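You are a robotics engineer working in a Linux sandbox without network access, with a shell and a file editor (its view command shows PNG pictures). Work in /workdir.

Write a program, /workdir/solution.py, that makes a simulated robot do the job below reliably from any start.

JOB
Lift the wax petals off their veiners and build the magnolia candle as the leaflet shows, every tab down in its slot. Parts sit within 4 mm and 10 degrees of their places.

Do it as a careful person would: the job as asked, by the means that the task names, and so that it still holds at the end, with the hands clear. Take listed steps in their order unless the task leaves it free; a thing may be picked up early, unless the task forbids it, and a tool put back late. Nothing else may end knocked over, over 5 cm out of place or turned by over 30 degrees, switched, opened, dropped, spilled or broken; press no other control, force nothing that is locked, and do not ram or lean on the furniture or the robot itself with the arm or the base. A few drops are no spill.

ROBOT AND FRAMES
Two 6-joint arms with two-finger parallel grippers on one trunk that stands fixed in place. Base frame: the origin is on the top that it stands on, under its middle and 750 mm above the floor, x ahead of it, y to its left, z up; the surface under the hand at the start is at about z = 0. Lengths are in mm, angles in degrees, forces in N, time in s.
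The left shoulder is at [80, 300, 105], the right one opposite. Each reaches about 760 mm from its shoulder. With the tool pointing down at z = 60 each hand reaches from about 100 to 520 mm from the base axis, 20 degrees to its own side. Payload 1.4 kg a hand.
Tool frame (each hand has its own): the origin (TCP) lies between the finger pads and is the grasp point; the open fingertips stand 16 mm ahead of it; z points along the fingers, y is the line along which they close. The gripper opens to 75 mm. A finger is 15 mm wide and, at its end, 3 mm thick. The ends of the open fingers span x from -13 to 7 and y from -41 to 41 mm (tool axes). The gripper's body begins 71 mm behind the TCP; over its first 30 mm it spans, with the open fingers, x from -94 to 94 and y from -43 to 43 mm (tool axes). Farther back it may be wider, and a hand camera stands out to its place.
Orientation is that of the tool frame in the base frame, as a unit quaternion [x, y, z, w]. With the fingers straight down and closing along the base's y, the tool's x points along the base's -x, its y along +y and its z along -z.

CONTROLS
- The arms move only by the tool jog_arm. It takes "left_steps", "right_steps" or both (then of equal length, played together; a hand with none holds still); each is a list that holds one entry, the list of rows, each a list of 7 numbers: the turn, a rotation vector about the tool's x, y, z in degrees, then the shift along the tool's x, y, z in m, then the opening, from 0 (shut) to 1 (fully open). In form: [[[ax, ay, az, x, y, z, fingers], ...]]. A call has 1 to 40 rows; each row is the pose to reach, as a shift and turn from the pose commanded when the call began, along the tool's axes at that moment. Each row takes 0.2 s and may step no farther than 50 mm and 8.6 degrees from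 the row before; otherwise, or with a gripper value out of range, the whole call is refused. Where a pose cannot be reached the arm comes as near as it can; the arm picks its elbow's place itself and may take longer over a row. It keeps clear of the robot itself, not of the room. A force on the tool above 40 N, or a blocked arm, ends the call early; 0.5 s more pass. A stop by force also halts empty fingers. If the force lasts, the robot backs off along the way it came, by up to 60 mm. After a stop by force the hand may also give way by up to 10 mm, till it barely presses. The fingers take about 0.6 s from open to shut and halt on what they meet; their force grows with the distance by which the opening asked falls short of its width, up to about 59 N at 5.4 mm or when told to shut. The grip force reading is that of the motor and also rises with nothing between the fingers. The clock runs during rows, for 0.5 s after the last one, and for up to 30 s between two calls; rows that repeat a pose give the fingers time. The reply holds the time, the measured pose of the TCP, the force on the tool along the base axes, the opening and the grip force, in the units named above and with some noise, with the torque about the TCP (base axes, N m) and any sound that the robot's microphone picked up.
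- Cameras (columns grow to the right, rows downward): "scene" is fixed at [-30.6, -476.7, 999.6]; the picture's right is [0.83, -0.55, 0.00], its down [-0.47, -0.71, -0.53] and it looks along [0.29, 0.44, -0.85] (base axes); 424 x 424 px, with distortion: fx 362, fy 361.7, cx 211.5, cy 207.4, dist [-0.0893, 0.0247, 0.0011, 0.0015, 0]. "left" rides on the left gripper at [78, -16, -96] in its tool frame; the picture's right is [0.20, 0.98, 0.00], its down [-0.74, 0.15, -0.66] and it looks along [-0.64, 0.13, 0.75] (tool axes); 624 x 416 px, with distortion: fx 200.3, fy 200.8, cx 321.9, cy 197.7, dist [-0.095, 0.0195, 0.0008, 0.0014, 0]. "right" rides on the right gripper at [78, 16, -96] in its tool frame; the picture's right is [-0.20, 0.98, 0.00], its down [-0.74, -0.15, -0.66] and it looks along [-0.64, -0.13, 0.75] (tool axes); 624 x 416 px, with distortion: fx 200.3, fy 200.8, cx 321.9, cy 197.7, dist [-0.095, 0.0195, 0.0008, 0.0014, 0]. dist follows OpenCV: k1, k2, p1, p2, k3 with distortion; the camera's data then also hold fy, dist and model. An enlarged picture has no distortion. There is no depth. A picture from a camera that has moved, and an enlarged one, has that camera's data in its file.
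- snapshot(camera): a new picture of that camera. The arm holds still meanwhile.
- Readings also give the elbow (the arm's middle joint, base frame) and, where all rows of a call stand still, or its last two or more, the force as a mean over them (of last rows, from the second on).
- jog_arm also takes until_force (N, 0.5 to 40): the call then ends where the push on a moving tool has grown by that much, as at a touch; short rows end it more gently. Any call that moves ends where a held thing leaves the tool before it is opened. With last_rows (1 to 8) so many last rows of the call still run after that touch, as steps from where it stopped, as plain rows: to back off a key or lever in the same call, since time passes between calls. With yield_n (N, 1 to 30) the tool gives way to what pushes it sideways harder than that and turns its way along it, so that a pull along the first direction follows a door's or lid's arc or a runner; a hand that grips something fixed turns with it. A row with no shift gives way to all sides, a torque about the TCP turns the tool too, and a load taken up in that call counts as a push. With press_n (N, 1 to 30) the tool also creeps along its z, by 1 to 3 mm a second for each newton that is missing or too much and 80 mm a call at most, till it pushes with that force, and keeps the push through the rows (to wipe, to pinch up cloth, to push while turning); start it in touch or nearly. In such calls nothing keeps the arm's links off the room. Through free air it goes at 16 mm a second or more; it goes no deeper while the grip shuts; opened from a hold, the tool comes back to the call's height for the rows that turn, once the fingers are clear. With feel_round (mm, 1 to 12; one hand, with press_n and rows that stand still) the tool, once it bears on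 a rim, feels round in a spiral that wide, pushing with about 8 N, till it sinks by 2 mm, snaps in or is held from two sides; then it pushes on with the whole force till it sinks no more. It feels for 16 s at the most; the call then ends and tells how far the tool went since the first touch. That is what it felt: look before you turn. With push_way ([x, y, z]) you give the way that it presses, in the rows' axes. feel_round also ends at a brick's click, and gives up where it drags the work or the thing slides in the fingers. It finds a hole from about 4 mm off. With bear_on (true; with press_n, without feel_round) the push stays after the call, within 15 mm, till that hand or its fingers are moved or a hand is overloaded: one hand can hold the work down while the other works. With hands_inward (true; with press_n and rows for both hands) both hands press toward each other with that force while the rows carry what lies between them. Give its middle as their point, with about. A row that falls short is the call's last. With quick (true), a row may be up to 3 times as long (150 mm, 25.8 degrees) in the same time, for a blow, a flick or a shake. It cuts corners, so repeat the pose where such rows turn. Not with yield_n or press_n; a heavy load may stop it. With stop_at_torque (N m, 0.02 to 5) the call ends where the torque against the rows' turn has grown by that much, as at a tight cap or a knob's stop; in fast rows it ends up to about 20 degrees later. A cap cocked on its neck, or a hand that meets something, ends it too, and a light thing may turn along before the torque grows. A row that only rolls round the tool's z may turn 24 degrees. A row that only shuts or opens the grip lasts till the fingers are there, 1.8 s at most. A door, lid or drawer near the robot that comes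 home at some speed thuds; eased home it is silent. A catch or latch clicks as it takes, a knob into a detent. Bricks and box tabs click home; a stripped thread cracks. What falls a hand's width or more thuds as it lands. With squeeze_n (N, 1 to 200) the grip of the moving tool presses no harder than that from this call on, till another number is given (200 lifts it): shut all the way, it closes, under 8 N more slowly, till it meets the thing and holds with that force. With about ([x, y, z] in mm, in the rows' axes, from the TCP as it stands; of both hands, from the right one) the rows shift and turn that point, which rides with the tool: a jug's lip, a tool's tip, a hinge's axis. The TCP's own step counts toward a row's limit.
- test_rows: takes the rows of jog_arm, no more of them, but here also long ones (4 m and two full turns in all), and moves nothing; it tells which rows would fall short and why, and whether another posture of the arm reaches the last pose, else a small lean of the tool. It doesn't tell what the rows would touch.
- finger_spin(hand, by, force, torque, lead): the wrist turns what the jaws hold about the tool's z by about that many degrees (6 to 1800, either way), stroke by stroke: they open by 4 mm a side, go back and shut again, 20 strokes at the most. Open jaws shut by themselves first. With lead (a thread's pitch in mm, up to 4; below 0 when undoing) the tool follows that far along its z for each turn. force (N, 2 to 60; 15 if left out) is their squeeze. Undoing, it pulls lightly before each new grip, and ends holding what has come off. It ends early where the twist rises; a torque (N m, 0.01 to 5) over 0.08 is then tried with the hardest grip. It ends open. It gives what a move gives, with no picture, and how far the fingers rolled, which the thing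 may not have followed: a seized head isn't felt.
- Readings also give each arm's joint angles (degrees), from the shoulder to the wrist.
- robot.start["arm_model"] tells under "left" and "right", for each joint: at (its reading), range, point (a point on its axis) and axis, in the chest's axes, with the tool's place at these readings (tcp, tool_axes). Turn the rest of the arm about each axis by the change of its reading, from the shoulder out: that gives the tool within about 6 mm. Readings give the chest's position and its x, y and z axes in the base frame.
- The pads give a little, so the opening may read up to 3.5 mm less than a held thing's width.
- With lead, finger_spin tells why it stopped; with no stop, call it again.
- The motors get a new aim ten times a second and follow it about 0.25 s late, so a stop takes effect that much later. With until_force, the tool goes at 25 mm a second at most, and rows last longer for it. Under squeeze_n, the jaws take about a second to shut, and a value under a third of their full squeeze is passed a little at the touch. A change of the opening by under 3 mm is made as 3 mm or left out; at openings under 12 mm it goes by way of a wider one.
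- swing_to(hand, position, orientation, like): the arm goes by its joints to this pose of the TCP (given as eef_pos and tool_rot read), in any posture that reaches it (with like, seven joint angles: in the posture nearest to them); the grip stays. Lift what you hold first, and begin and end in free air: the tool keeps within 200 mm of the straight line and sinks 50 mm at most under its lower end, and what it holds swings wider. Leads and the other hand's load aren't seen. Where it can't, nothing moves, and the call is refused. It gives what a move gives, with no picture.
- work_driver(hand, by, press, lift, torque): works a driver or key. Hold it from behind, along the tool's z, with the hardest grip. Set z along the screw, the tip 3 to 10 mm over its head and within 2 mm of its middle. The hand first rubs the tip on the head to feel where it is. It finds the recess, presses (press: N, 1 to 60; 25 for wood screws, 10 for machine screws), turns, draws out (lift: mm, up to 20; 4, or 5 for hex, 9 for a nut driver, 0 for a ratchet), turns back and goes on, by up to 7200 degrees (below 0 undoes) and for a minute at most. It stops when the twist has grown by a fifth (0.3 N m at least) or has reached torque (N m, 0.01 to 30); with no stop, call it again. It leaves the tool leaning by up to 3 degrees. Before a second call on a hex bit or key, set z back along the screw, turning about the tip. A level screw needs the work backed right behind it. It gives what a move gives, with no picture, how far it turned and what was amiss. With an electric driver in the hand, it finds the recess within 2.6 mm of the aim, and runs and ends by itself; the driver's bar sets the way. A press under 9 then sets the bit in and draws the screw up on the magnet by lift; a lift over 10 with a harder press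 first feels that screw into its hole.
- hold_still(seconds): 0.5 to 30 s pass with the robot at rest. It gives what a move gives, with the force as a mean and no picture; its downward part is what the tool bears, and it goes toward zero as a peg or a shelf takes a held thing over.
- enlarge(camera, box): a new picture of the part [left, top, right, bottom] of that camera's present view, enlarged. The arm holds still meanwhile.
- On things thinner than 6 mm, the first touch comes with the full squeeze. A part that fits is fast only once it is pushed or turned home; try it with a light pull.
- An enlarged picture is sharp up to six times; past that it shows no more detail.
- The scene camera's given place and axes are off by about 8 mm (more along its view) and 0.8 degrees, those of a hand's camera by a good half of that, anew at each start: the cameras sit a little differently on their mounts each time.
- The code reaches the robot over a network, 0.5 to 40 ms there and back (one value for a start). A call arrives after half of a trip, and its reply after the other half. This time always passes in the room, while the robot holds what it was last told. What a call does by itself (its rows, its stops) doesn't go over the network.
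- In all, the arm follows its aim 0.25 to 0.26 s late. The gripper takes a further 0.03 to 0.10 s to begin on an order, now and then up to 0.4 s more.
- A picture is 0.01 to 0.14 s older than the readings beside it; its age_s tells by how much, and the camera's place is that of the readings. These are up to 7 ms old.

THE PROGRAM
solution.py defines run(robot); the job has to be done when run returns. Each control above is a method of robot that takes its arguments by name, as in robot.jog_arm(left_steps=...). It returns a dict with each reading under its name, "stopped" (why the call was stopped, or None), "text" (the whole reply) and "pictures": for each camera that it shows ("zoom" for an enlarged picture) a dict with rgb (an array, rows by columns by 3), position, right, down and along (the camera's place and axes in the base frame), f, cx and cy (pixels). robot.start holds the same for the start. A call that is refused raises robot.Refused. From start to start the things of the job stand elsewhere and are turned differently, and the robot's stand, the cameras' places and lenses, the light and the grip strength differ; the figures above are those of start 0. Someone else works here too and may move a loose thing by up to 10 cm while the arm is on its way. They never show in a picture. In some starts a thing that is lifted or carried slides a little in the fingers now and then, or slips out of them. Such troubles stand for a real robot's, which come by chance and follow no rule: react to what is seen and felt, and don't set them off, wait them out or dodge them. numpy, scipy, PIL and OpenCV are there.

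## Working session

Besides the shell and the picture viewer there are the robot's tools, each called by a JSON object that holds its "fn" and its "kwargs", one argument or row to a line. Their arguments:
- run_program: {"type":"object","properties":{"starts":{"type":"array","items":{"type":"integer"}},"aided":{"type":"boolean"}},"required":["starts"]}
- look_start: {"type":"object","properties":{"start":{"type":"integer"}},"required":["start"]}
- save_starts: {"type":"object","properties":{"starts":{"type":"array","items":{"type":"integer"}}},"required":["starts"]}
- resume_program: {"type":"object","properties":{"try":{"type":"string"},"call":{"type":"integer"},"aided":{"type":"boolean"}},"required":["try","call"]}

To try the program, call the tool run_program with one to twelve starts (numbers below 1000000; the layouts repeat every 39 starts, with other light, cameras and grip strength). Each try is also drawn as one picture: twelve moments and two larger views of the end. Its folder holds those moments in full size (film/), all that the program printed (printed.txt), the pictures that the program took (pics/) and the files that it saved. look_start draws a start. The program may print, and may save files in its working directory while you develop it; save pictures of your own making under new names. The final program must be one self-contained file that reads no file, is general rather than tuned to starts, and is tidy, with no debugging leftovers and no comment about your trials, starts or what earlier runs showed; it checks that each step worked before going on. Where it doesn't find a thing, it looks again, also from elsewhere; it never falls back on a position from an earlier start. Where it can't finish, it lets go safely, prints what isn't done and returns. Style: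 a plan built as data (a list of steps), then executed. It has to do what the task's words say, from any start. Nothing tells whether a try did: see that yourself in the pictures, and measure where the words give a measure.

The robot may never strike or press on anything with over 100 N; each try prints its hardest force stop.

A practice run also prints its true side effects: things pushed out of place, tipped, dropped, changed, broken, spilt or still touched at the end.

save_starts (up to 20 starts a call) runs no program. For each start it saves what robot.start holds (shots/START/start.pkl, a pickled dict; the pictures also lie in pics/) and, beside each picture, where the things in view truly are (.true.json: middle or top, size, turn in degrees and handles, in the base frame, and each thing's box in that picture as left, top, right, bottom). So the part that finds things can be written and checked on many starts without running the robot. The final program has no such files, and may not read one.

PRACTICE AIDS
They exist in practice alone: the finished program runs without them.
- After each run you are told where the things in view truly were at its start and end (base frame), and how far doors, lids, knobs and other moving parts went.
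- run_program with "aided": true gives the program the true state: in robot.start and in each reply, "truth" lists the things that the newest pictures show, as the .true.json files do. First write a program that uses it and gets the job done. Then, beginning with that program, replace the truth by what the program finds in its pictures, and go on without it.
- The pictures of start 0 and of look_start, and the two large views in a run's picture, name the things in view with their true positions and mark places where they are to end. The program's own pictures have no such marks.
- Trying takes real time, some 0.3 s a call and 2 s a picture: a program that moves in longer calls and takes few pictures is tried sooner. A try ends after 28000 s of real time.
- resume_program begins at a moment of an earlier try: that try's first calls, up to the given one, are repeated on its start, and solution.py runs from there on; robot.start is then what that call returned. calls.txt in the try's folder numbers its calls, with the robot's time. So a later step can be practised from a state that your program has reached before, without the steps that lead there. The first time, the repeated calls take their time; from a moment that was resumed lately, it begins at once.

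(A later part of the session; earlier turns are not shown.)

```bash
cd /workdir && cat parts/c_room* parts/d_shapes*
```

```text
# ---------------------------------------------------------------- room

# A finger's cross-sections in the tool frame: z, x of its back and front, y of its inner and outer face.
FINGER = np.array([[15.2, -4.75, 5.7, 0.15, 2.8], [13.7, -6.06, 6.75, 0.09, 3.0], [4, -14.9, 6.7, 0.07, 4.8],
                   [-3, -20.9, 6.7, 0.24, 6.06], [-10, -27.3, 6.5, 0.73, 7.35], [-20, -36.3, 6.7, 1.33, 10.8],
                   [-32, -47.2, 6.7, 2.06, 15.95], [-42, -71, 6.7, 2, 21], [-50, -92, 6.7, 2, 25],
                   [-68, -94, 6.7, 2, 27]])
CELL, CORNER, CELLS = 4.0, np.array([-160.0, -900.0]), (240, 450)
CELL_CENTRES = np.float32(CORNER + CELL * (grid(*map(np.arange, CELLS)) + 0.5)).reshape(*CELLS, 2)
LEVELS = (1.0, 9, 17, 25, 33, 41, 49, 60, 75, 100)
TALL = 1000.0


def finger_points(opening):
    points = []
    for z, back, front, _, thickness in FINGER[:7]:
        across = np.linspace(back, front, int((front - back) / 10) + 2)
        outer = opening / 2 + thickness
        points += [grid(across, [-outer, outer], [z]), grid(across[[0, -1]], [-opening / 2, opening / 2], [z])]
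    return np.concatenate(points)


def palm_points(side, opening):
    outer = opening / 2 + 26
    return np.concatenate([
        grid([-71, -45, -20, 6], np.linspace(-outer, outer, 2), [-42]),
        grid([-94], np.linspace(-outer, outer, 6), [-50, -72]),
        grid([-50, 10], np.linspace(-1, 1, 5) * max(outer, 43), [-70]),
        grid([-75, -15], [-25, 25], [-110, -150]),
        grid([84], [-16 * side - 12, -16 * side + 12], [-92]),
        grid([68, 101], [-16 * side - 12, -16 * side + 12], [-108]),
        grid([20, 45], [-10 * side], [-115])])


def arm_points(side, q):
    """Points round the elbow, the wrist and the wrist's motor."""
    elbow, wrist, _ = chain(side, q)
    R = rot("z", q[..., 0]) @ rot("y", q[..., 1:4].sum(-1) - 180)
    ring = grid([-35, 35], [-35, 35], [0])
    return np.concatenate([elbow[..., None, :] + ring, wrist[..., None, :] + ring,
                           apply(pose(R, wrist), grid([100], [-28, 28], [-35, 70]))], -2)


def cells(points):
    index = ((points[..., :2] - CORNER) * (1 / CELL)).astype(int)
    return np.clip(index[..., 0], 0, CELLS[0] - 1), np.clip(index[..., 1], 0, CELLS[1] - 1)


def disc(point, radius):
    x, y = CELL_CENTRES[:, :1, 0] - point[0], CELL_CENTRES[:1, :, 1] - point[1]
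    return x ** 2 + y ** 2 < radius ** 2


def widened(heights, mm):
    size = 2 * round(mm / CELL) + 1
    return cv2.dilate(heights, cv2.getStructuringElement(cv2.MORPH_ELLIPSE, (size, size)))


class Room:
    """Heights of what stands on the table: a place is free from where bare table shows through it."""

    def __init__(self):
        x, y = np.moveaxis(CELL_CENTRES, -1, 0)
        # Only the air between and above the hands' home places is taken as free unseen.
        self.unseen = np.where((abs(y) < 430) & (x < 560), np.maximum(95, 1.5 * (x - 440)), TALL).astype(np.float32)
        self.seen = np.full(CELLS, TALL, np.float32)

    def carve(self, picture, bare):
        for level in LEVELS:
            index = np.nonzero(self.seen > level)
            points = np.c_[CELL_CENTRES[index], np.full(len(index[0]), level)]
            free = picture.lookup(bare, points) > 0
            self.seen[index[0][free], index[1][free]] = level if level > LEVELS[0] else 0

    def heights(self):
        heights = np.minimum(self.seen, self.unseen)
        for foot, radius, height in (((60, 300), 50, 160), ((60, -300), 50, 160), ((0, 0), 40, TALL)):
            heights[disc(foot, radius)] = height
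        return heights


class Obstacles:
    """A height map made ready for checking one arm's postures against it."""

    def __init__(self, arm, heights):
        self.arm, self.heights = arm, heights
        self.tight, self.medium, self.wide = (widened(heights, mm) for mm in (4, 8, 20))
        self.walls = np.where(disc((60, 300 * arm.side), 100), 0, self.medium)

    @staticmethod
    def above(heights, points):
        return (points[..., 2] - heights[cells(points)]).min(-1)

    def hand_room(self, q, opening, finger_map, palm_map):
        arm = self.arm
        T = arm.tool(q)
        palm = np.minimum(self.above(palm_map, apply(T, palm_points(arm.side, opening))),
                          self.above(self.walls, arm_points(arm.side, q + arm.offsets)) - 35)
        return self.above(finger_map, apply(T, finger_points(opening))), palm

    def in_transit(self, q, opening, load=None, narrow=False):
        """Air under the lowest point of the hand and its load, with a wide berth as a rule."""
        heights = self.tight if narrow else self.wide
        air = np.minimum(*self.hand_room(q, opening, heights, heights))
        if load is None:
            return air
        return np.minimum(air, self.above(heights, apply(self.arm.tool(q), load)))

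    def lifted(self, q, height, load=None):
        """Postures that take the hand straight up from q, leaning outward about its lowest point where they must."""
        arm, path = self.arm, []
        T, leans = arm.tool(q), np.arange(0, 50, 1.5)
        points = apply(T, [[0, 0, FINGER[0, 0]]] if load is None else load)
        pivot = points[points[:, 2].argmin()]
        swung = pose(rot("z", q[0]) @ rot("y", -leans) @ rot("z", -q[0]), pivot) @ pose(at=-pivot) @ T
        for rise in np.linspace(0, height, int(height / 20) + 2)[1:] if height > 0 else []:
            options = arm.solve(raised(swung, rise))
            fits = margin(options) > min(2.0, margin(q))
            if not fits.any():
                break
            path.append(options[fits.argmax()])
        return path

    def route(self, goal, opening, load=None):
        """Waypoints from the present posture to goal: up, across and down, as low as is safe; None if there are none."""
        arm = self.arm
        points = np.concatenate([finger_points(opening), palm_points(arm.side, opening)]
                                + ([] if load is None else [load]))
        lowest = [apply(arm.tool(q), points)[:, 2].min() for q in (arm.q, goal)]
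        for narrow, folded, level in itertools.product((False, True), (False, True), (48, 70, 95, 120, 150, 190)):
            up, down = (self.lifted(q, level - low, load) for q, low in zip((arm.q, goal), lowest))
            across = [([arm.q] + up)[-1], ([goal] + down)[-1]]
            if folded:
                across[1:1] = [np.r_[q[0], -8, 75, 80, 0, q[5]] for q in across]
            path = np.concatenate([np.linspace(a, b, int(arm.steps(a, b, 12, 4)) + 2)
                                   for a, b in zip(across, across[1:])])
            air = self.in_transit(path, opening, load, narrow)
            leaving = narrow * min(8, (air > 12).argmax())
            if air[leaving:].min() > 12:
                return up + across[1:-1] + down[::-1] + [goal]
        return None

    def viewpoints(self, target, distances, opening, load=None):
        """Safe postures that show the target clear of the hand, and the camera's place in each."""
        arm = self.arm
        yaw, lean, side = grid(np.arange(-180, 180, 20), np.arange(-10, 60, 12), np.arange(-48, 49, 12)).T
        bearing = np.degrees(np.arctan2(target[1] - 300 * arm.side, target[0] - 60))
        R = rot("z", bearing) @ rot("y", -lean) @ rot("x", side) @ DOWN @ rot("z", yaw)
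        sights = unit(np.array([[0, -0.3, 1], [-0.4, -0.4, 1], [0.4, -0.4, 1], [0, -0.6, 1]]))
        spots = apply(arm.mount, np.concatenate([d * sights for d in distances]))
        q = arm.solve(pose(R[:, None], target - spots @ R.transpose(0, 2, 1)).reshape(-1, 4, 4))
        q = q[(margin(q) > 4) & (abs(q[:, 0]) < 110)]
        q = q[self.in_transit(q, opening, load) > 20]
        return q, (arm.tool(q) @ arm.mount)[:, :3, 3]


# ---------------------------------------------------------------- shapes

class Mesh:
    """Closed tubes, each given as a stack of rings. Its tint is the colour mix in which it stands out."""

    def __init__(self, tubes, tint=(0, 0, 0), roughness=0.12):
        self.tint, self.roughness, faces, first = np.array(tint, float), roughness, [], 0
        self.vertices = np.concatenate([rings.reshape(-1, 3) for rings in tubes])
        for rings in tubes:
            index = first + np.arange(rings[..., 0].size).reshape(rings.shape[:2])
            turned, j = np.roll(index, -1, 1), np.arange(rings.shape[1] // 2 - 1)
            walls = np.stack([index[:-1], turned[:-1], turned[1:], index[1:]], -1).reshape(-1, 4)
            cap = np.c_[j, j + 1, -2 - j, -1 - j]
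            quads = np.r_[walls, index[0][cap][:, ::-1], index[-1][cap]]
            triangles = np.r_[quads[:, :3], quads[:, [0, 2, 3]]]
            outward = np.linalg.det(self.vertices[triangles]).sum() > 0
            faces.append(triangles if outward else triangles[:, ::-1])
            first += index.size
        self.faces = np.concatenate(faces)
        a, b, c = self.vertices[self.faces.T]
        self.normals = np.cross(b - a, c - a)
        self.levels = (self.normals * a).sum(1)
        self.edges = np.stack([self.faces, np.roll(self.faces, -1, 1)], -1).reshape(-1, 2)
        pairs = np.lexsort(np.sort(self.edges, 1).T).reshape(-1, 2)
        self.neighbours = np.zeros(len(self.edges), int)
        self.neighbours[pairs] = pairs[:, ::-1] // 3

    def facing(self, eye):
        return self.normals @ eye > self.levels

    def outline(self, eye):
        """Points of the outline seen from eye, its directions there, and the tint of each."""
        front = self.facing(eye)
        start, end = self.vertices[self.edges[np.repeat(front, 3) & ~front[self.neighbours]].T]
        seen_length = np.cumsum(norm(np.cross(end - start, unit(start - eye))))
        share = np.interp(np.arange(0.7, seen_length[-1], OUTLINE_STEP), np.r_[0, seen_length],
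                          np.arange(len(start) + 1))
        k = share.astype(int)
        way = (end - start)[k]
        return start[k] + (share - k)[:, None] * way, unit(way), np.tile(self.tint, (len(k), 1))


def round_rings(profile, sides=24):
    circle = rot("z", np.arange(sides) * 360 / sides)[:, :, 0]
    return np.array([radius * circle + height * UP for radius, height in profile])


def box_rings(sections):
    """Rings from sections given as x from, x to, y from, y to, z."""
    return np.array([[[a, c, z], [b, c, z], [b, d, z], [a, d, z]] for a, b, c, d, z in sections], float)


OUTLINE_STEP = 1.5
BLADE_KNOTS = np.array([0, .07, .15, .25, .35, .45, .55, .65, .75, .83, .9, .95, .985, 1])
BLADE_RINGS = np.r_[0, .035, .07, .11, np.arange(.15, .86, .05), .88, .91, .935, .955, .972, .985, .995]


def blade_rings(length, leans, root, half_widths, cups, across=9):
    """A blade that rises from its root along z and leans toward x, its rims cupped inward."""
    along = np.linspace(0, 1, 201)
    lean = np.radians(CubicSpline(np.linspace(0, 1, len(leans)), leans)(along))
    heading = np.c_[np.sin(lean), 0 * lean, np.cos(lean)]
    spine = [root[0], 0, root[1]] + (np.cumsum(heading, 0) - (heading + heading[0]) / 2) * length / 200
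    pick = np.round(BLADE_RINGS * 200).astype(int)
    inward = np.cross(heading[pick], [0, 1, 0])[:, None]
    width, cup = (CubicSpline(-np.sqrt(1 - BLADE_KNOTS), np.r_[values, 0])(-np.sqrt(1 - BLADE_RINGS))[:, None, None]
                  for values in (half_widths, cups))
    v = np.linspace(-1, 1, across)[:, None]
    middle = spine[pick, None] + inward * cup * v ** 2 + width * v * [0, 1, 0]
    return np.concatenate([middle + 1.45 * inward, (middle - 1.45 * inward)[:, ::-1]], 1)


def tab_rings(length, half_thickness, half_width):
    x, y = half_thickness, half_width
    return box_rings([(-x, x, 1 - y, y - 1, -length), (-x, x, -y, y, 2 - length),
                      (-x, x, -y, y, -length / 2), (-x, x, -y, y, 0)])


@dataclass(eq=False, repr=False)
class Kind:
    """A sort of part. Its origin is at the top of its tab, and z points up when it is seated."""
    name: str
    body: np.ndarray
    tab: np.ndarray
    tint: tuple
    rest_tilts: tuple           # how it tilts about y on the table, as a rule and when it is overturned
    other_attitudes: list       # (tilt, roll) in which it may be found where something props it
    seated_lean: float          # how far it leans outward in its slot
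    roughness: float = 0.12     # how far its real outline strays from this model

    def __post_init__(self):
        self.mesh = Mesh([self.body, self.tab], self.tint, self.roughness)
        self.crown = Mesh([self.body], self.tint, self.roughness)
        self.whole = [(self.mesh, np.eye(4))]
        self.middle = (self.body.max((0, 1)) + self.body.min((0, 1))) / 2
        self.inner = (self.body[:, ::3] + self.body.mean(1, keepdims=True)).reshape(-1, 3) / 2
        self.foot = self.tab[0].mean(0)
        rings = np.concatenate([np.linspace(a, b, int(norm(b - a).max() / 4) + 1, endpoint=False)
                                for a, b in zip(self.body, self.body[1:])] + [self.body[-1:]])
        self.skin = np.r_[rings, (rings + np.roll(rings, 1, 1)) / 2].reshape(-1, 3)
        R = rot("y", self.rest_tilts[0])
        self.usual_height = R[2] @ self.middle - (self.mesh.vertices @ R[2]).min()


WHITE = Kind(
    "white petal",
    blade_rings(length=69.4, leans=(40.97, 62.56, 65.09, 46.09), root=(-0.94, -1.12),
                half_widths=(3.54, 10.41, 15.43, 20.67, 24.61, 27.12, 28.15, 27.79, 25.74, 22.57, 18.13, 13.27, 7.29),
                cups=(-0.27, 1.14, 2.52, 3.6, 5.55, 7.68, 8.02, 7.04, 6.63, 5.44, 3.4, 1.56, 0.3)),
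    tab_rings(13.54, 1.82, 5.0), tint=(1, -0.8, 0), rest_tilts=(39.4, -152), seated_lean=4.2,
    other_attitudes=[(2, 0), (20, 0), (55, 0), (30, -30), (30, 30), (-130, 0), (-170, 0), (-150, -30), (-150, 30)])
PINK = Kind(
    "pink petal",
    blade_rings(length=59.77, leans=(10.99, 39.61, 43.67, 25.72), root=(-1.25, -2.76),
                half_widths=(5.21, 5.46, 7.63, 11.45, 15.31, 18.38, 20.01, 19.94, 18.47, 16.17, 12.94, 9.46, 5.11),
                cups=(-1.01, -0.18, -0.04, 0, 0.96, 3.15, 4.24, 3.58, 3.66, 3.28, 1.99, 0.79, 0.15)),
    tab_rings(12.6, 1.76, 5.0), tint=(0.7, -1, 0.4), rest_tilts=(59.8, -131), seated_lean=4.2,
    other_attitudes=[(2, 0), (40, 0), (75, 0), (50, -30), (50, 30), (-110, 0), (-150, 0), (-130, -30), (-130, 30)])
HEART = Kind(
    "heart", round_rings([(9.47, 0), (10.94, 5.87), (10.94, 25.05), (6.47, 31.1)]),
    round_rings([(4.9, -12.9), (5.9, -11.9), (5.9, 0)]), tint=(0.8, 0, -0.8), rest_tilts=(0, 90), seated_lean=0,
    other_attitudes=[(30, 0), (60, 0), (115, 0)], roughness=0.3)

OUTER_SLOTS = [pose(rot("z", a), rot("z", a) @ [32, 0, 28]) for a in range(36, 360, 72)]
INNER_SLOTS = [pose(rot("z", a), rot("z", a) @ [18, 0, 36]) for a in range(0, 360, 72)]
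CENTRE_HOLE = pose(at=(0, 0, 36))
SLOT_HALF_SIZE, CHAMFER = np.array([2.22, 5.32, 0]), 1.22


class FlowerBase(Mesh):
    """The base, known by the mouths of its slots and the rims of its lower tier and its dish."""

    def __init__(self):
        super().__init__([round_rings([(62, 0), (62, 12), (40, 13), (39, 27), (24, 27), (23, 35)])])
        mouth = [(n, u) for n in ([1, 0, 0], [-1, 0, 0]) for u in (-.7, -.35, 0, .35, .7)]
        mouth += [(n, u) for n in ([0, 1, 0], [0, -1, 0]) for u in (-.4, .4)]
        normals = np.array([n for n, _ in mouth], float)
        points = SLOT_HALF_SIZE * (normals + np.cross(UP, normals) * [[u] for _, u in mouth]) - CHAMFER * UP
        slots = np.array(OUTER_SLOTS + INNER_SLOTS)
        self.mouths = apply(slots, points).reshape(-1, 3)
        self.mouth_normals = (normals @ slots[:, :3, :3].transpose(0, 2, 1)).reshape(-1, 3)

    def outline(self, eye):
        sight, out = unit(eye - self.mouths), rot("z", np.arange(0, 360, 4))[:, :, 0]
        clear = ((UP - self.mouth_normals) * sight).sum(1) > 0.42
        edges = [(self.mouths, self.mouth_normals, clear, (0, -0.6, 0))]
        for radius, height, fillet, tint in ((40.12, 28, 1.3, (0, 1, -1)), (62, 14, 2.2, (-1, 1.5, -1))):
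            centres = out * (radius - fillet) + (height - fillet) * UP
            sight = unit(eye - centres)
            lean = (sight * out).sum(1, keepdims=True)
            sign = 1 if radius < 50 else -1
            edges.append((centres + fillet * unit(out * sight[:, 2:] - lean * UP), out, lean[:, 0] < -0.05,
                          sign * np.array(tint)))
        edges.append((out * 40.12 + 14 * UP, out, out @ eye - 40.12 > 0.1 * norm(eye), (0, 1, -1)))
        return (np.concatenate([points[seen] for points, _, seen, _ in edges]),
                np.concatenate([np.cross(UP, normals[seen]) for _, normals, seen, _ in edges]),
                np.concatenate([np.tile(tint, (seen.sum(), 1)) for _, _, seen, tint in edges]))


BASE = FlowerBase()


def finger_mesh(width, sections=FINGER):
    rings = np.array([[[a, c, z], [b - 0.7, c, z], [b, c + 0.7, z], [b, d - 0.7, z], [b - 0.7, d, z], [a, d, z]]
                      for z, a, b, c, d in sections]) + [0, width / 2, 0]
    return Mesh([rings, rings * [1, -1, 1]], (0, -1, 0))
```

```bash
cd /workdir && cat parts/g_planning*
```

```text
# ---------------------------------------------------------------- grasps and moves

FINGER_TIP = FINGER[0, 0]
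SLOT_DEPTH = 11.7
SLOTS = {WHITE: OUTER_SLOTS, HEART: [CENTRE_HOLE], PINK: INNER_SLOTS}     # in the order of building
SPINS = {WHITE: np.eye(4)[None], PINK: np.eye(4)[None], HEART: pose(rot("z", np.arange(0, 360, 20)))}
PROPS = {WHITE: (0, 42, 50, 58), PINK: (0, 34, 42, 50, 58), HEART: (0,)}     # raised this far, it still falls back
TIP_AIR = 0.8       # left between the fingertips and the table


def seat_of(kind, slot):
    """The pose, on the base, of a part whose tab is down in that slot."""
    return SLOTS[kind][slot] @ pose(at=-kind.foot - SLOT_DEPTH * UP)


def standing(kind, slot):
    """The same once it is let go and leans on the slot's outer wall."""
    lean = kind.seated_lean
    return SLOTS[kind][slot] @ pose(rot("y", lean), [-0.09 * lean, 0, -SLOT_DEPTH]) @ pose(at=-kind.foot)


@dataclass(eq=False)
class Grasp:
    pose: np.ndarray    # the tool in the part's frame
    width: float        # of the part between the pads
    opening: float      # on the way in
    give: float         # how much higher it may be taken to spare the table
    cost: float
    for_slots: bool = True


def tool_at(point, R, depth):
    return pose(R, point - R @ [0.5, 0, FINGER_TIP - depth])


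def rim_grasps(kind, along, depth, leans, **sizes):
    """Across the blade by its two rims, with the camera over the tab or over the tip, where it sees one of its faces."""
    rim = kind.body[:, 8:10].mean(1)
    point = np.array([np.interp(along, BLADE_RINGS, rim[:, 0]), 0, np.interp(along, BLADE_RINGS, rim[:, 2])])
    face, grasps = unit(np.cross(rim[-1] - rim[0], [0, 1, 0])), []
    for lean, spin in itertools.product(leans, (0, 180)):
        T = tool_at(point, rot("y", -lean) @ DOWN @ rot("z", spin), depth)
        sight = abs(angle_between(apply(T, [78, 0, -96]) - kind.middle, face) - 90)
        if sight > 15:
            grasps.append(Grasp(T, cost=abs(lean) / 200 + max(24 - sight, 0) / 14, **sizes))
    return grasps


def tab_grasps(kind, height):
    """By the tab, to draw a petal whose rims are hemmed in out into the open."""
    R = rot("y", kind.rest_tilts[0])
    point = height * UP
    depth = R[2] @ point - (kind.mesh.vertices @ R[2]).min() - TIP_AIR
    grasps = []
    for (lean, spin), roll in itertools.product([(0, 180), (-15, 180), (-30, 180), (-28, 0)], range(-40, 41, 20)):
        level = rot("y", lean) @ DOWN @ rot("z", spin)
        corner = [6.7 if spin else -5.0, 0, FINGER_TIP]
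        at = [depth * np.tan(np.radians(-lean - (0 if spin else 40))).clip(max=0), 0, -depth] - level @ corner
        at[2] += max(0, -depth - apply(pose(level, at), [-corner[0], 0, FINGER_TIP])[2])
        grasps.append(Grasp(pose(R.T @ rot("x", roll), point) @ pose(level, at), 10, 19, 5, 1.5 + abs(roll) / 80, False))
    return grasps


def overturned_grasps(kind):
    """By the tab that sticks up from an overturned petal: by its edges to shift it, by its faces to turn it over."""
    R = rot("y", -kind.rest_tilts[1])
    edges = [Grasp(tool_at(-3.5 * UP, R @ rot("y", lean) @ DOWN @ rot("z", spin), 0), 10, 22, 4, 0.3, False)
             for lean in (0, 20) for spin in (0, 180)]
    return edges + [Grasp(tool_at(-3.5 * UP, rot("z", spin), 0), 3.6, 14, 2, 0.3, False) for spin in (-90, 90)]


GRASPS = {
    WHITE: rim_grasps(WHITE, 0.61, 7, range(-8, 50, 8), width=54.5, opening=66, give=3.5)
    + tab_grasps(WHITE, -2.5) + overturned_grasps(WHITE),
    PINK: rim_grasps(PINK, 0.75, 4, range(-38, 66, 6), width=38, opening=48, give=1.5)
    + tab_grasps(PINK, 0) + overturned_grasps(PINK),
    HEART: [Grasp(tool_at(17 * UP, rot("y", lean) @ DOWN, 9 - abs(lean) / 15), 21, 38, 4, abs(lean) / 40)
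            for lean in range(-60, 61, 15)]}


def hand_distance(points, width):
    """Least distance from the hand to points in the tool frame; below zero if one is inside it."""
    x, y, z = np.moveaxis(points, -1, 0)
    back, front, inner, outer = (np.interp(-z, -FINGER[:, 0], column) for column in FINGER[:, 1:].T)
    y = abs(y) - width / 2
    finger = np.stack([np.maximum(0.76 * (back - x), x - front), np.maximum(inner - y, y - outer), z - FINGER_TIP], -1)
    palm = np.stack([abs(x) - 100, y - 30, z + 66], -1)
    return np.minimum(*(norm(np.maximum(d, 0)) + np.minimum(d.max(-1), 0) for d in (finger, palm))).min(-1)


def slot_clearances(kind, grip, width):
    """The hand's distance at a slot from the earlier layers, then from a part in each next slot round."""
    layers = list(SLOTS)[:list(SLOTS).index(kind)]
    below = [apply(standing(k, s), k.skin) for k in layers for s in range(len(SLOTS[k]))]
    groups = [np.concatenate([BASE.vertices] + below)]
    groups += [apply(standing(kind, s), kind.skin) for s in range(1, len(SLOTS[kind]))]
    view = inv(seat_of(kind, 0) @ grip)
    return np.array([hand_distance(apply(view, points), width) for points in groups])


@functools.cache
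def clearances_of(kind):
    return np.array([slot_clearances(kind, grasp.pose, grasp.width + 5) - 99 * (not grasp.for_slots)
                     for grasp in GRASPS[kind]])


def crowding(clearances, slot, taken):
    """Cost of working at a slot while those in the set taken are filled."""
    count = clearances.shape[-1]
    least = clearances[..., [0] + [(s - slot) % count for s in taken if s != slot]].min(-1)
    return np.where(least > 0.5, np.exp(-(least.clip(0.5) - 2) / 1.5), np.inf)


def above_table(T, grasp, floor=0.0):
    """How far the tool must be raised for its open fingertips to clear the table."""
    return np.maximum(floor + TIP_AIR - apply(T, finger_points(grasp.opening)[:16])[..., 2].min(-1), 0)


def posture_cost(obstacles, tools, opening, rise, on_table):
    """Cost of holding the tool at each pose and rise mm over it; infinite where it can't be done."""
    arm = obstacles.arm
    q = arm.solve(tools)
    free = np.minimum(margin(q), margin(arm.solve(raised(tools, rise))))
    cost, can = np.full(free.shape, np.inf), free > 1.5
    reach = norm(tools[can][:, :2, 3] - [60, 300 * arm.side])
    total = np.exp(-(free[can] - 2) / 4) + np.maximum(reach - 430, 0) / 200
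    fingers, palm = obstacles.hand_room(q[can], opening, obstacles.heights, obstacles.medium)
    total += 0.4 * np.maximum(8 - palm, 0) + np.where(palm < 3, 3, 0)
    if on_table:
        points = apply(tools[can], finger_points(opening))
        near = [obstacles.above(heights, points) for heights in (obstacles.tight, obstacles.medium)]
        total += sum(weight * np.clip(-air, 0, 15) for weight, air in zip((0.5, 0.12, 0.03), [fingers] + near))
    cost[can] = np.where(total < 25, total, np.inf)
    return cost


def table_cost(obstacles, kind, poses, grasp):
    """Cost of a grasp on a part at each pose, and the turn about its own axis that gives it."""
    tools = poses[:, None] @ SPINS[kind] @ grasp.pose
    lift = above_table(tools, grasp, np.minimum(apply(poses, kind.mesh.vertices)[..., 2].min(-1), 3)[:, None])
    cost = posture_cost(obstacles, raised(tools, lift), grasp.opening, 25, True)
    cost += np.where(lift > grasp.give, np.inf, 0.5 * (lift / grasp.give) ** 2)
    return cost.min(1), cost.argmin(1)


def release_cost(obstacles, kind, rests, grasp):
    """Cost of leaving a held part on each resting place, and the pose in which to let it go."""
    poses = np.array([resting(kind, rests[:, :3, :3] @ rot("y", prop), apply(rests, kind.middle)) for prop in PROPS[kind]])
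    costs, spins = map(np.array, zip(*(table_cost(obstacles, kind, T, grasp) for T in poses)))
    costs += np.array(PROPS[kind])[:, None] / 25
    best = costs.argmin(0), np.arange(len(rests))
    return costs[best], poses[best] @ SPINS[kind][spins[best]]


def slot_cost(obstacles, kind, base, grasp):
    """Cost of a grasp at each slot, apart from crowding, and the turn that gives it."""
    seats = base @ np.array([seat_of(kind, s) for s in range(len(SLOTS[kind]))])
    cost = posture_cost(obstacles, seats[:, None] @ SPINS[kind] @ grasp.pose, grasp.width + 5, 32, False)
    return cost.min(1), cost.argmin(1)


class Planner:
    """Finds the cheapest chain of moves that fills a kind's slots. A part that can't go straight to a slot
    is set down on the table, or stood in another slot, and taken anew. A move costs 1 and more for its risks."""

    def __init__(self, kind, base, rests, table_maps, flower_maps):
        self.kind, self.base, self.rests = kind, base, rests
        self.table_maps, self.flower_maps = table_maps, flower_maps
        self.grasps, self.slots = GRASPS[kind], range(len(SLOTS[kind]))
        self.at_rest = np.array([[table_cost(m, kind, rests, g)[0] for g in self.grasps] for m in table_maps.values()])
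        self.to_rest = np.array([[release_cost(m, kind, rests, g)[0] for g in self.grasps] for m in table_maps.values()])
        self.at_slot = np.array([[slot_cost(m, kind, base, g)[0] for g in self.grasps] for m in flower_maps.values()])
        self.taking = 1 + np.array([grasp.cost for grasp in self.grasps])
        self.sets = [frozenset(c) for n in range(len(self.slots), -1, -1) for c in itertools.combinations(self.slots, n)]
        self.work = {taken: np.stack([self.at_slot[..., s] + crowding(clearances_of(kind), s, taken)
                                      for s in self.slots], -1) for taken in self.sets}
        self.to_finish = {taken: 0.0 if len(taken) == len(self.slots) else 200.0 for taken in self.sets}
        for taken in self.sets[1:] * 4:
            self.to_finish[taken] = min(self.to_finish[taken], self.adding(taken), self.restanding(taken)[0])

    def delivery(self, work, taken):
        """Cost of seating the held part in each slot and finishing from there."""
        return work + [np.inf if s in taken else self.to_finish[taken | {s}] for s in self.slots]

    def adding(self, taken):
        return (self.at_rest.min(-1) + self.taking + self.delivery(self.work[taken], taken).min(-1)).min()

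    def restanding(self, taken):
        """(cost, slot, costs by arm and grasp) of the best move of a seated part to another slot."""
        options = [(np.inf, None, None)]
        for slot in taken:
            work = self.work[taken - {slot}]
            onward = np.delete(self.delivery(work, taken - {slot}), slot, -1).min(-1, initial=np.inf)
            costs = work[..., slot] + self.taking + onward + 1
            options.append((costs.min(), slot, costs))
        return min(options, key=lambda option: option[0])

    def values(self, taken):
        """Cost to finish with a part in each arm and grasp, and with a part on each resting place."""
        in_hand = self.delivery(self.work[taken], taken).min(-1)
        for _ in range(4):
            resting_value = (self.at_rest + (self.taking + in_hand)[..., None]).min((0, 1))
            in_hand = np.minimum(in_hand, (self.to_rest + resting_value).min(-1))
        return in_hand, resting_value

    def destinations(self, arm, grasp, taken, missed):
        """(slot or None, pose) where a part held with this grasp could go, the best first."""
        kind = self.kind
        to_slots, spins = slot_cost(self.flower_maps[arm], kind, self.base, grasp)
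        clearances = slot_clearances(kind, grasp.pose, grasp.width + 5) - 99 * (not grasp.for_slots)
        to_slots = self.delivery(to_slots + [crowding(clearances, s, taken) for s in self.slots], taken)
        to_rests, releases = release_cost(self.table_maps[arm], kind, self.rests, grasp)
        poses = np.r_[[self.base @ seat_of(kind, s) @ SPINS[kind][spins[s]] for s in self.slots], releases]
        costs = np.r_[to_slots, to_rests + np.minimum(self.values(taken)[1], 400)]
        costs += sum(norm(apply(poses, kind.middle) - place) < 12 for place in missed) ** 2
        return [(int(k) if k in self.slots else None, poses[k]) for k in np.argsort(costs)[:25] if costs[k] < np.inf]
```

```bash
cd /workdir && cat parts/h_workshop*
```

```text
# ---------------------------------------------------------------- knowing the workplace

FOLDED = np.array([0, -25, 100, 84, 0, 0.0])
GOOD_FIT = {WHITE: 0.58, PINK: 0.58, HEART: 0.45}
FINGER_SIGHTINGS = {1: 30, 3: 55, 5: FULL_OPENING}     # the opening to show after so many sightings of the base
BASE_TIERS = ((64, 14), (42, 28), (26, 36))


@dataclass(eq=False)
class Part:
    kind: Kind
    estimate: Estimate          # in the robot's frame while loose, in the flower base's once in a slot
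    slot: int = None
    inspected: bool = False

    @property
    def middle(self):
        return apply(self.estimate.pose, self.kind.middle)


def stamp(heights, kind, T):
    points = apply(T, np.r_[kind.skin, kind.tab.reshape(-1, 3), kind.tab.mean(1)])
    np.maximum.at(heights, cells(points), np.maximum(points[:, 2], 1))
    return heights


def room_under(kind, T):
    """How high anything under a part can reach: nothing is there if it lies flat on the table."""
    points, heights = apply(T, np.r_[kind.skin, kind.tab.reshape(-1, 3), kind.tab.mean(1)]), np.full(CELLS, TALL, np.float32)
    flat = points[:, 2].min() < 6 and min(angle_between(T[2, :3], R[2]) for R in rot("y", kind.rest_tilts)) < 5
    np.minimum.at(heights, cells(points), 0 if flat or kind is HEART else np.maximum(points[:, 2] - 4, 0))
    return -widened(-heights, 4)


class Workplace:
    """What is known of the table, and the ways to learn more. One arm works while the other is folded away."""

    def __init__(self, robot):
        self.arms = [Arm(robot, name) for name in SIDES]
        self.arm, self.room, self.base = self.arms[0], Room(), None
        self.parts, self.sightings, self.overviews, self.blanks = [], [], [], []
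        self.searches = self.inspections = 0
        self.parking = {arm: FOLDED for arm in self.arms}

    def loose(self, kind=None):
        return [part for part in self.parts if part.slot is None and kind in (None, part.kind)]

    def seated(self, kind=None):
        return [part for part in self.parts if part.slot is not None and kind in (None, part.kind)]

    def missing(self, kind):
        return len(SLOTS[kind]) - sum(part.kind is kind for part in self.parts)

    def placed(self, part):
        return part.estimate.pose if part.slot is None else self.base @ part.estimate.pose

    def bodies(self, but=None):
        return [(part.kind.mesh, self.placed(part)) for part in self.parts if part is not but]

    def obstacles(self, arm, without=()):
        heights = self.room.heights()
        for radius, height in BASE_TIERS if self.base is not None else ():
            tier = disc(self.base[:3, 3], radius)
            heights[tier] = np.maximum(heights[tier], height)
        for part in self.parts:
            if part not in without:
                stamp(heights, part.kind, self.placed(part))
        other, = (a for a in self.arms if a is not arm)
        elbow, wrist, tool = chain(other.side, self.parking[other])
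        for point, radius in ((elbow, 75), (wrist, 75), (tool[:3, 3], 70)):
            heights[disc(point, radius)] = TALL
        return Obstacles(arm, heights)

    def travel(self, q, load=None):
        arm = self.arm
        route = self.obstacles(arm).route(q, max(arm.opening, arm.width), load) if margin(q) > 0 else None
        if route is None:
            raise Setback(f"there is no free way for the {arm.name} arm")
        arm.follow(route)

    def reachable(self, arm, tool, opening, load=None):
        q = arm.solve(tool)
        return margin(q) > 0 and self.obstacles(arm).route(q, opening, load) is not None

    def park(self):
        """Folds the working arm, as far to its own side as there is room."""
        arm, obstacles = self.arm, self.obstacles(self.arm)
        postures = FOLDED + np.outer([0, 20, 40], [arm.side, 0, 0, 0, 0, 0])
        free = np.minimum.accumulate(obstacles.in_transit(postures, FULL_OPENING)) > 30
        self.parking[arm] = postures[max(free.sum() - 1, 0)]
        if abs(arm.q - self.parking[arm]).max() > 3:
            self.travel(self.parking[arm])

    def use(self, arm):
        if arm is not self.arm:
            self.park()
            self.arm = arm

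    def fold_arms(self):
        for arm in self.arms:
            arm.synchronise()
            wide_view(arm)
            arm.follow(self.obstacles(arm).lifted(arm.q, 70) + [FOLDED])

    def view(self, target, distances, aside=(0, 0), arms=None):
        """Brings a hand's camera over the target, or that far aside of it, as nearly as can be."""
        options = []
        for arm in arms or self.arms:
            q, eyes = self.obstacles(arm).viewpoints(target, distances, FULL_OPENING)
            cost = angle_between(eyes - target, np.r_[aside, distances[0]]) / 4 + abs(q - arm.q).max(1) / 100
            cost += 1.5 * (arm is not self.arm) + np.maximum(abs(q[:, 0]) - 60, 0) / 20
            options += [(cost[k], arm, q[k]) for k in np.argsort(cost)[:3]]
        for _, arm, q in sorted(options, key=lambda option: option[0]):
            try:
                self.use(arm)
                arm.opening = FULL_OPENING
                return self.travel(q)
            except Setback:
                continue
        raise Setback("no camera can be brought over that place")

    def sight_base(self, expected):
        """Looks for the base from here, first where it is expected; says whether it was seen."""
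        arm = self.arm
        for spots in (lambda: expected, lambda: lime_spots(wide_view(arm))[:3]):
            for spot in spots():
                picture = close_view(arm, spot, 80)
                fit = find_base(picture, spot)
                if fit.score > 0.58 and angle_between(fit.pose[:3, 2], UP) < 14 and abs(fit.pose[2, 3]) < 50:
                    self.sightings.append(Sighting(picture, fit, True))
                    self.base = calibrate(self.arms, self.sightings, fit.pose if self.base is None else self.base)
                    return True
        return False

    def locate_base(self):
        for x, y in itertools.product((320, 230, 400), (80, -80, 240, -240)):
            self.view(np.array([x, y, 0.0]), (330, 400), arms=[self.arms[y < 0]])
            if self.sight_base([]):
                return self.arms.sort(key=lambda arm: -arm.side * self.base[1, 3])
        raise Setback("the flower base is nowhere to be seen")

    def calibrate_arm(self, which):
        """Shows the base to one arm's camera from postures as unlike as can be, and the fingers too."""
        arm, middle = self.arms[which], apply(self.base, BASE_MIDDLE)
        self.use(arm)
        q, eyes = self.obstacles(arm).viewpoints(middle, (170, 230, 300, 400), FULL_OPENING)
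        usable = (angle_between(eyes - middle, UP) < 50) & (abs(q[:, 0]) < 88)
        q, appeal = q[usable], -norm(eyes - middle)[usable] / 6
        novelty, seen = -norm(q[:, 3:] - [60, 0, 0]), 0
        for attempt in range(14):
            posture = q[(novelty + appeal).argmax()]
            unlike = norm((q - posture) * [2, 1.5, 1.5, 1.5, 1, 0.4])
            novelty = np.minimum(novelty, unlike) if attempt else unlike
            try:
                self.travel(posture)
            except Setback:
                continue
            if self.sight_base([apply(self.base, BASE_MIDDLE)]):
                seen += 1
                if seen in FINGER_SIGHTINGS:
                    self.sight_fingers(FINGER_SIGHTINGS[seen])
            if seen == 8:
                break
        if seen < 4:
            raise Setback(f"the {arm.name} arm has seen too little of the flower base")
        self.room = Room()
        for picture in self.overviews:
            self.room.carve(picture, bare_table(picture))

    def sight_fingers(self, opening):
        arm = self.arm
        arm.set_fingers(opening)
        picture = close_view(arm, apply(arm.tool(), [0, 0, -5]), 50)
        fit = find_fingers(picture)
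        if fit.score > 0.5:
            self.sightings.append(Sighting(picture, fit, False))
            self.base = calibrate(self.arms, self.sightings, self.base)
        self.overviews.append(wide_view(arm))
        arm.opening = FULL_OPENING

    def survey(self, which):
        """Maps one arm's half of the table, working outward from the base."""
        arm, (x, y) = self.arms[which], self.base[:2, 3]
        self.room.seen[disc((x, y), 72)] = 0
        for row, across in enumerate(a for a in np.arange(-400, 401, 160) * arm.side if (y + a) * arm.side > -50):
            for along in (-140, 120)[::(-1) ** row]:
                self.scan(np.array([x + along, y + across, 0]), arms=[arm])

    def search(self, kind):
        """Looks the table over again, from other places each time, until no part of this kind is missing."""
        self.blanks, self.searches = [], self.searches + 1
        aside = rot("z", 137 * self.searches)[:2, 0] * 70
        targets = list(self.base[:3, 3] + grid([-150, 0, 130], np.arange(-480, 481, 160), [0]))
        while targets and self.missing(kind):
            here = self.arm.tool()[:3, 3]
            self.scan(targets.pop(int(norm(np.array(targets) - here).argmin())), aside)

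    def scan(self, target, aside=(0, 0), arms=None):
        """Maps what shows round a target, and looks closely at each patch of colour that isn't accounted for."""
        try:
            self.view(target, (280, 340), aside, arms)
        except Setback:
            return
        picture = wide_view(self.arm)
        self.room.carve(picture, bare_table(picture))
        eye, spots = picture.camera[:3, 3], colour_spots(picture)
        for kind, place in sorted(spots, key=lambda spot: list(SLOTS).index(spot[0])):
            kinds = [k for k in {kind, WHITE if kind is PINK else kind} if self.missing(k)]
            alike = [(kind.mesh, self.placed(part)) for part in self.parts if part.kind is kind]
            known = picture.lookup(cover_of(picture, alike), place) < 1000
            tried = sum(norm(blank - place) < 25 for blank in self.blanks)
            on_table = (self.room.seen[disc(place, 60)] == 0).mean() > 0.15
            if kinds and on_table and not known and tried < 2 and angle_between(eye - place, UP) < 42:
                if not self.identify(kinds, place):
                    self.blanks.append(place)

    def fits_near(self, kind, place, pictures, others):
        """The best fit of a part on the table there and, close to the flower, of one that has fallen on it."""
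        floors = (0, 18, 36) if norm(place[:2] - self.base[:2, 3]) < 100 else (0,)
        return [find_part(kind, place, pictures, others, floor) for floor in floors]

    def identify(self, kinds, place):
        picture = close_view(self.arm, place, 60)
        self.room.carve(picture, bare_table(picture))
        fits = [Part(kind, fit) for kind in kinds for fit in self.fits_near(kind, place, [picture], self.bodies())]
        part = max(fits, key=lambda part: part.estimate.score)
        apart = all(norm(apply(self.placed(p), p.kind.middle) - part.middle) > 16 for p in self.parts)
        if part.estimate.score > GOOD_FIT[part.kind] and part.middle[2] < 75 and apart:
            self.parts.append(part)
            return True
        return False

    def measure(self, part, degrees, mm, least):
        """Fits a loose part anew from here, allowing for that much error. Where it was, it may be partly hidden."""
        kind, prior = part.kind, part.estimate.loosened(degrees, mm, part.kind.middle)
        picture = close_view(self.arm, apply(prior.pose, kind.mesh.vertices), 14)
        fit = track(picture, kind.whole, prior, cover_of(picture, self.bodies(part)), search_steps(mm))
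        as_expected = norm(apply(fit.pose, kind.middle) - part.middle) < 2 + mm
        if fit.score < (least if as_expected else GOOD_FIT[kind] - 0.1):
            raise Setback(f"the {kind.name} isn't where it was")
        part.estimate = fit

    def inspect(self, part, twice):
        """Looks down on a loose part, for its pose and the room round it; forgets it if it isn't there."""
        kind, place, others, pictures = part.kind, part.middle, self.bodies(part), []
        for aside in ((0, 0), rot("z", 137 * self.inspections)[:2, 0] * 110):
            self.view(place, (170, 220, 290), aside)
            pictures.insert(0, close_view(self.arm, place, 75))
            self.room.carve(pictures[0], bare_table(pictures[0]))
            covers = [cover_of(picture, others) for picture in pictures]
            fits = [refit(kind, part.estimate.loosened(3, 3, kind.middle), pictures, covers, search_steps(3)),
                    *self.fits_near(kind, place, pictures, others)]
            part.estimate = max(fits, key=lambda fit: fit.score)
            if part.estimate.score < 0.3 or part.estimate.score > GOOD_FIT[kind] + 0.1 and not twice:
                break
        self.inspections += 1
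        if part.estimate.score < GOOD_FIT[kind] - 0.08:
            self.parts.remove(part)
            return self.scan(place)
        self.room.seen = np.minimum(self.room.seen, room_under(kind, part.estimate.pose))
        part.inspected = True


def search_steps(mm):
    """Reaches for tracking something that may be about that far from where it is expected."""
    return (6, 5, 4, 2.5, 1.5, 0.8, 0.6, 0.6) if mm > 2 else (3, 2.5, 1.5, 0.8, 0.6, 0.6)
```

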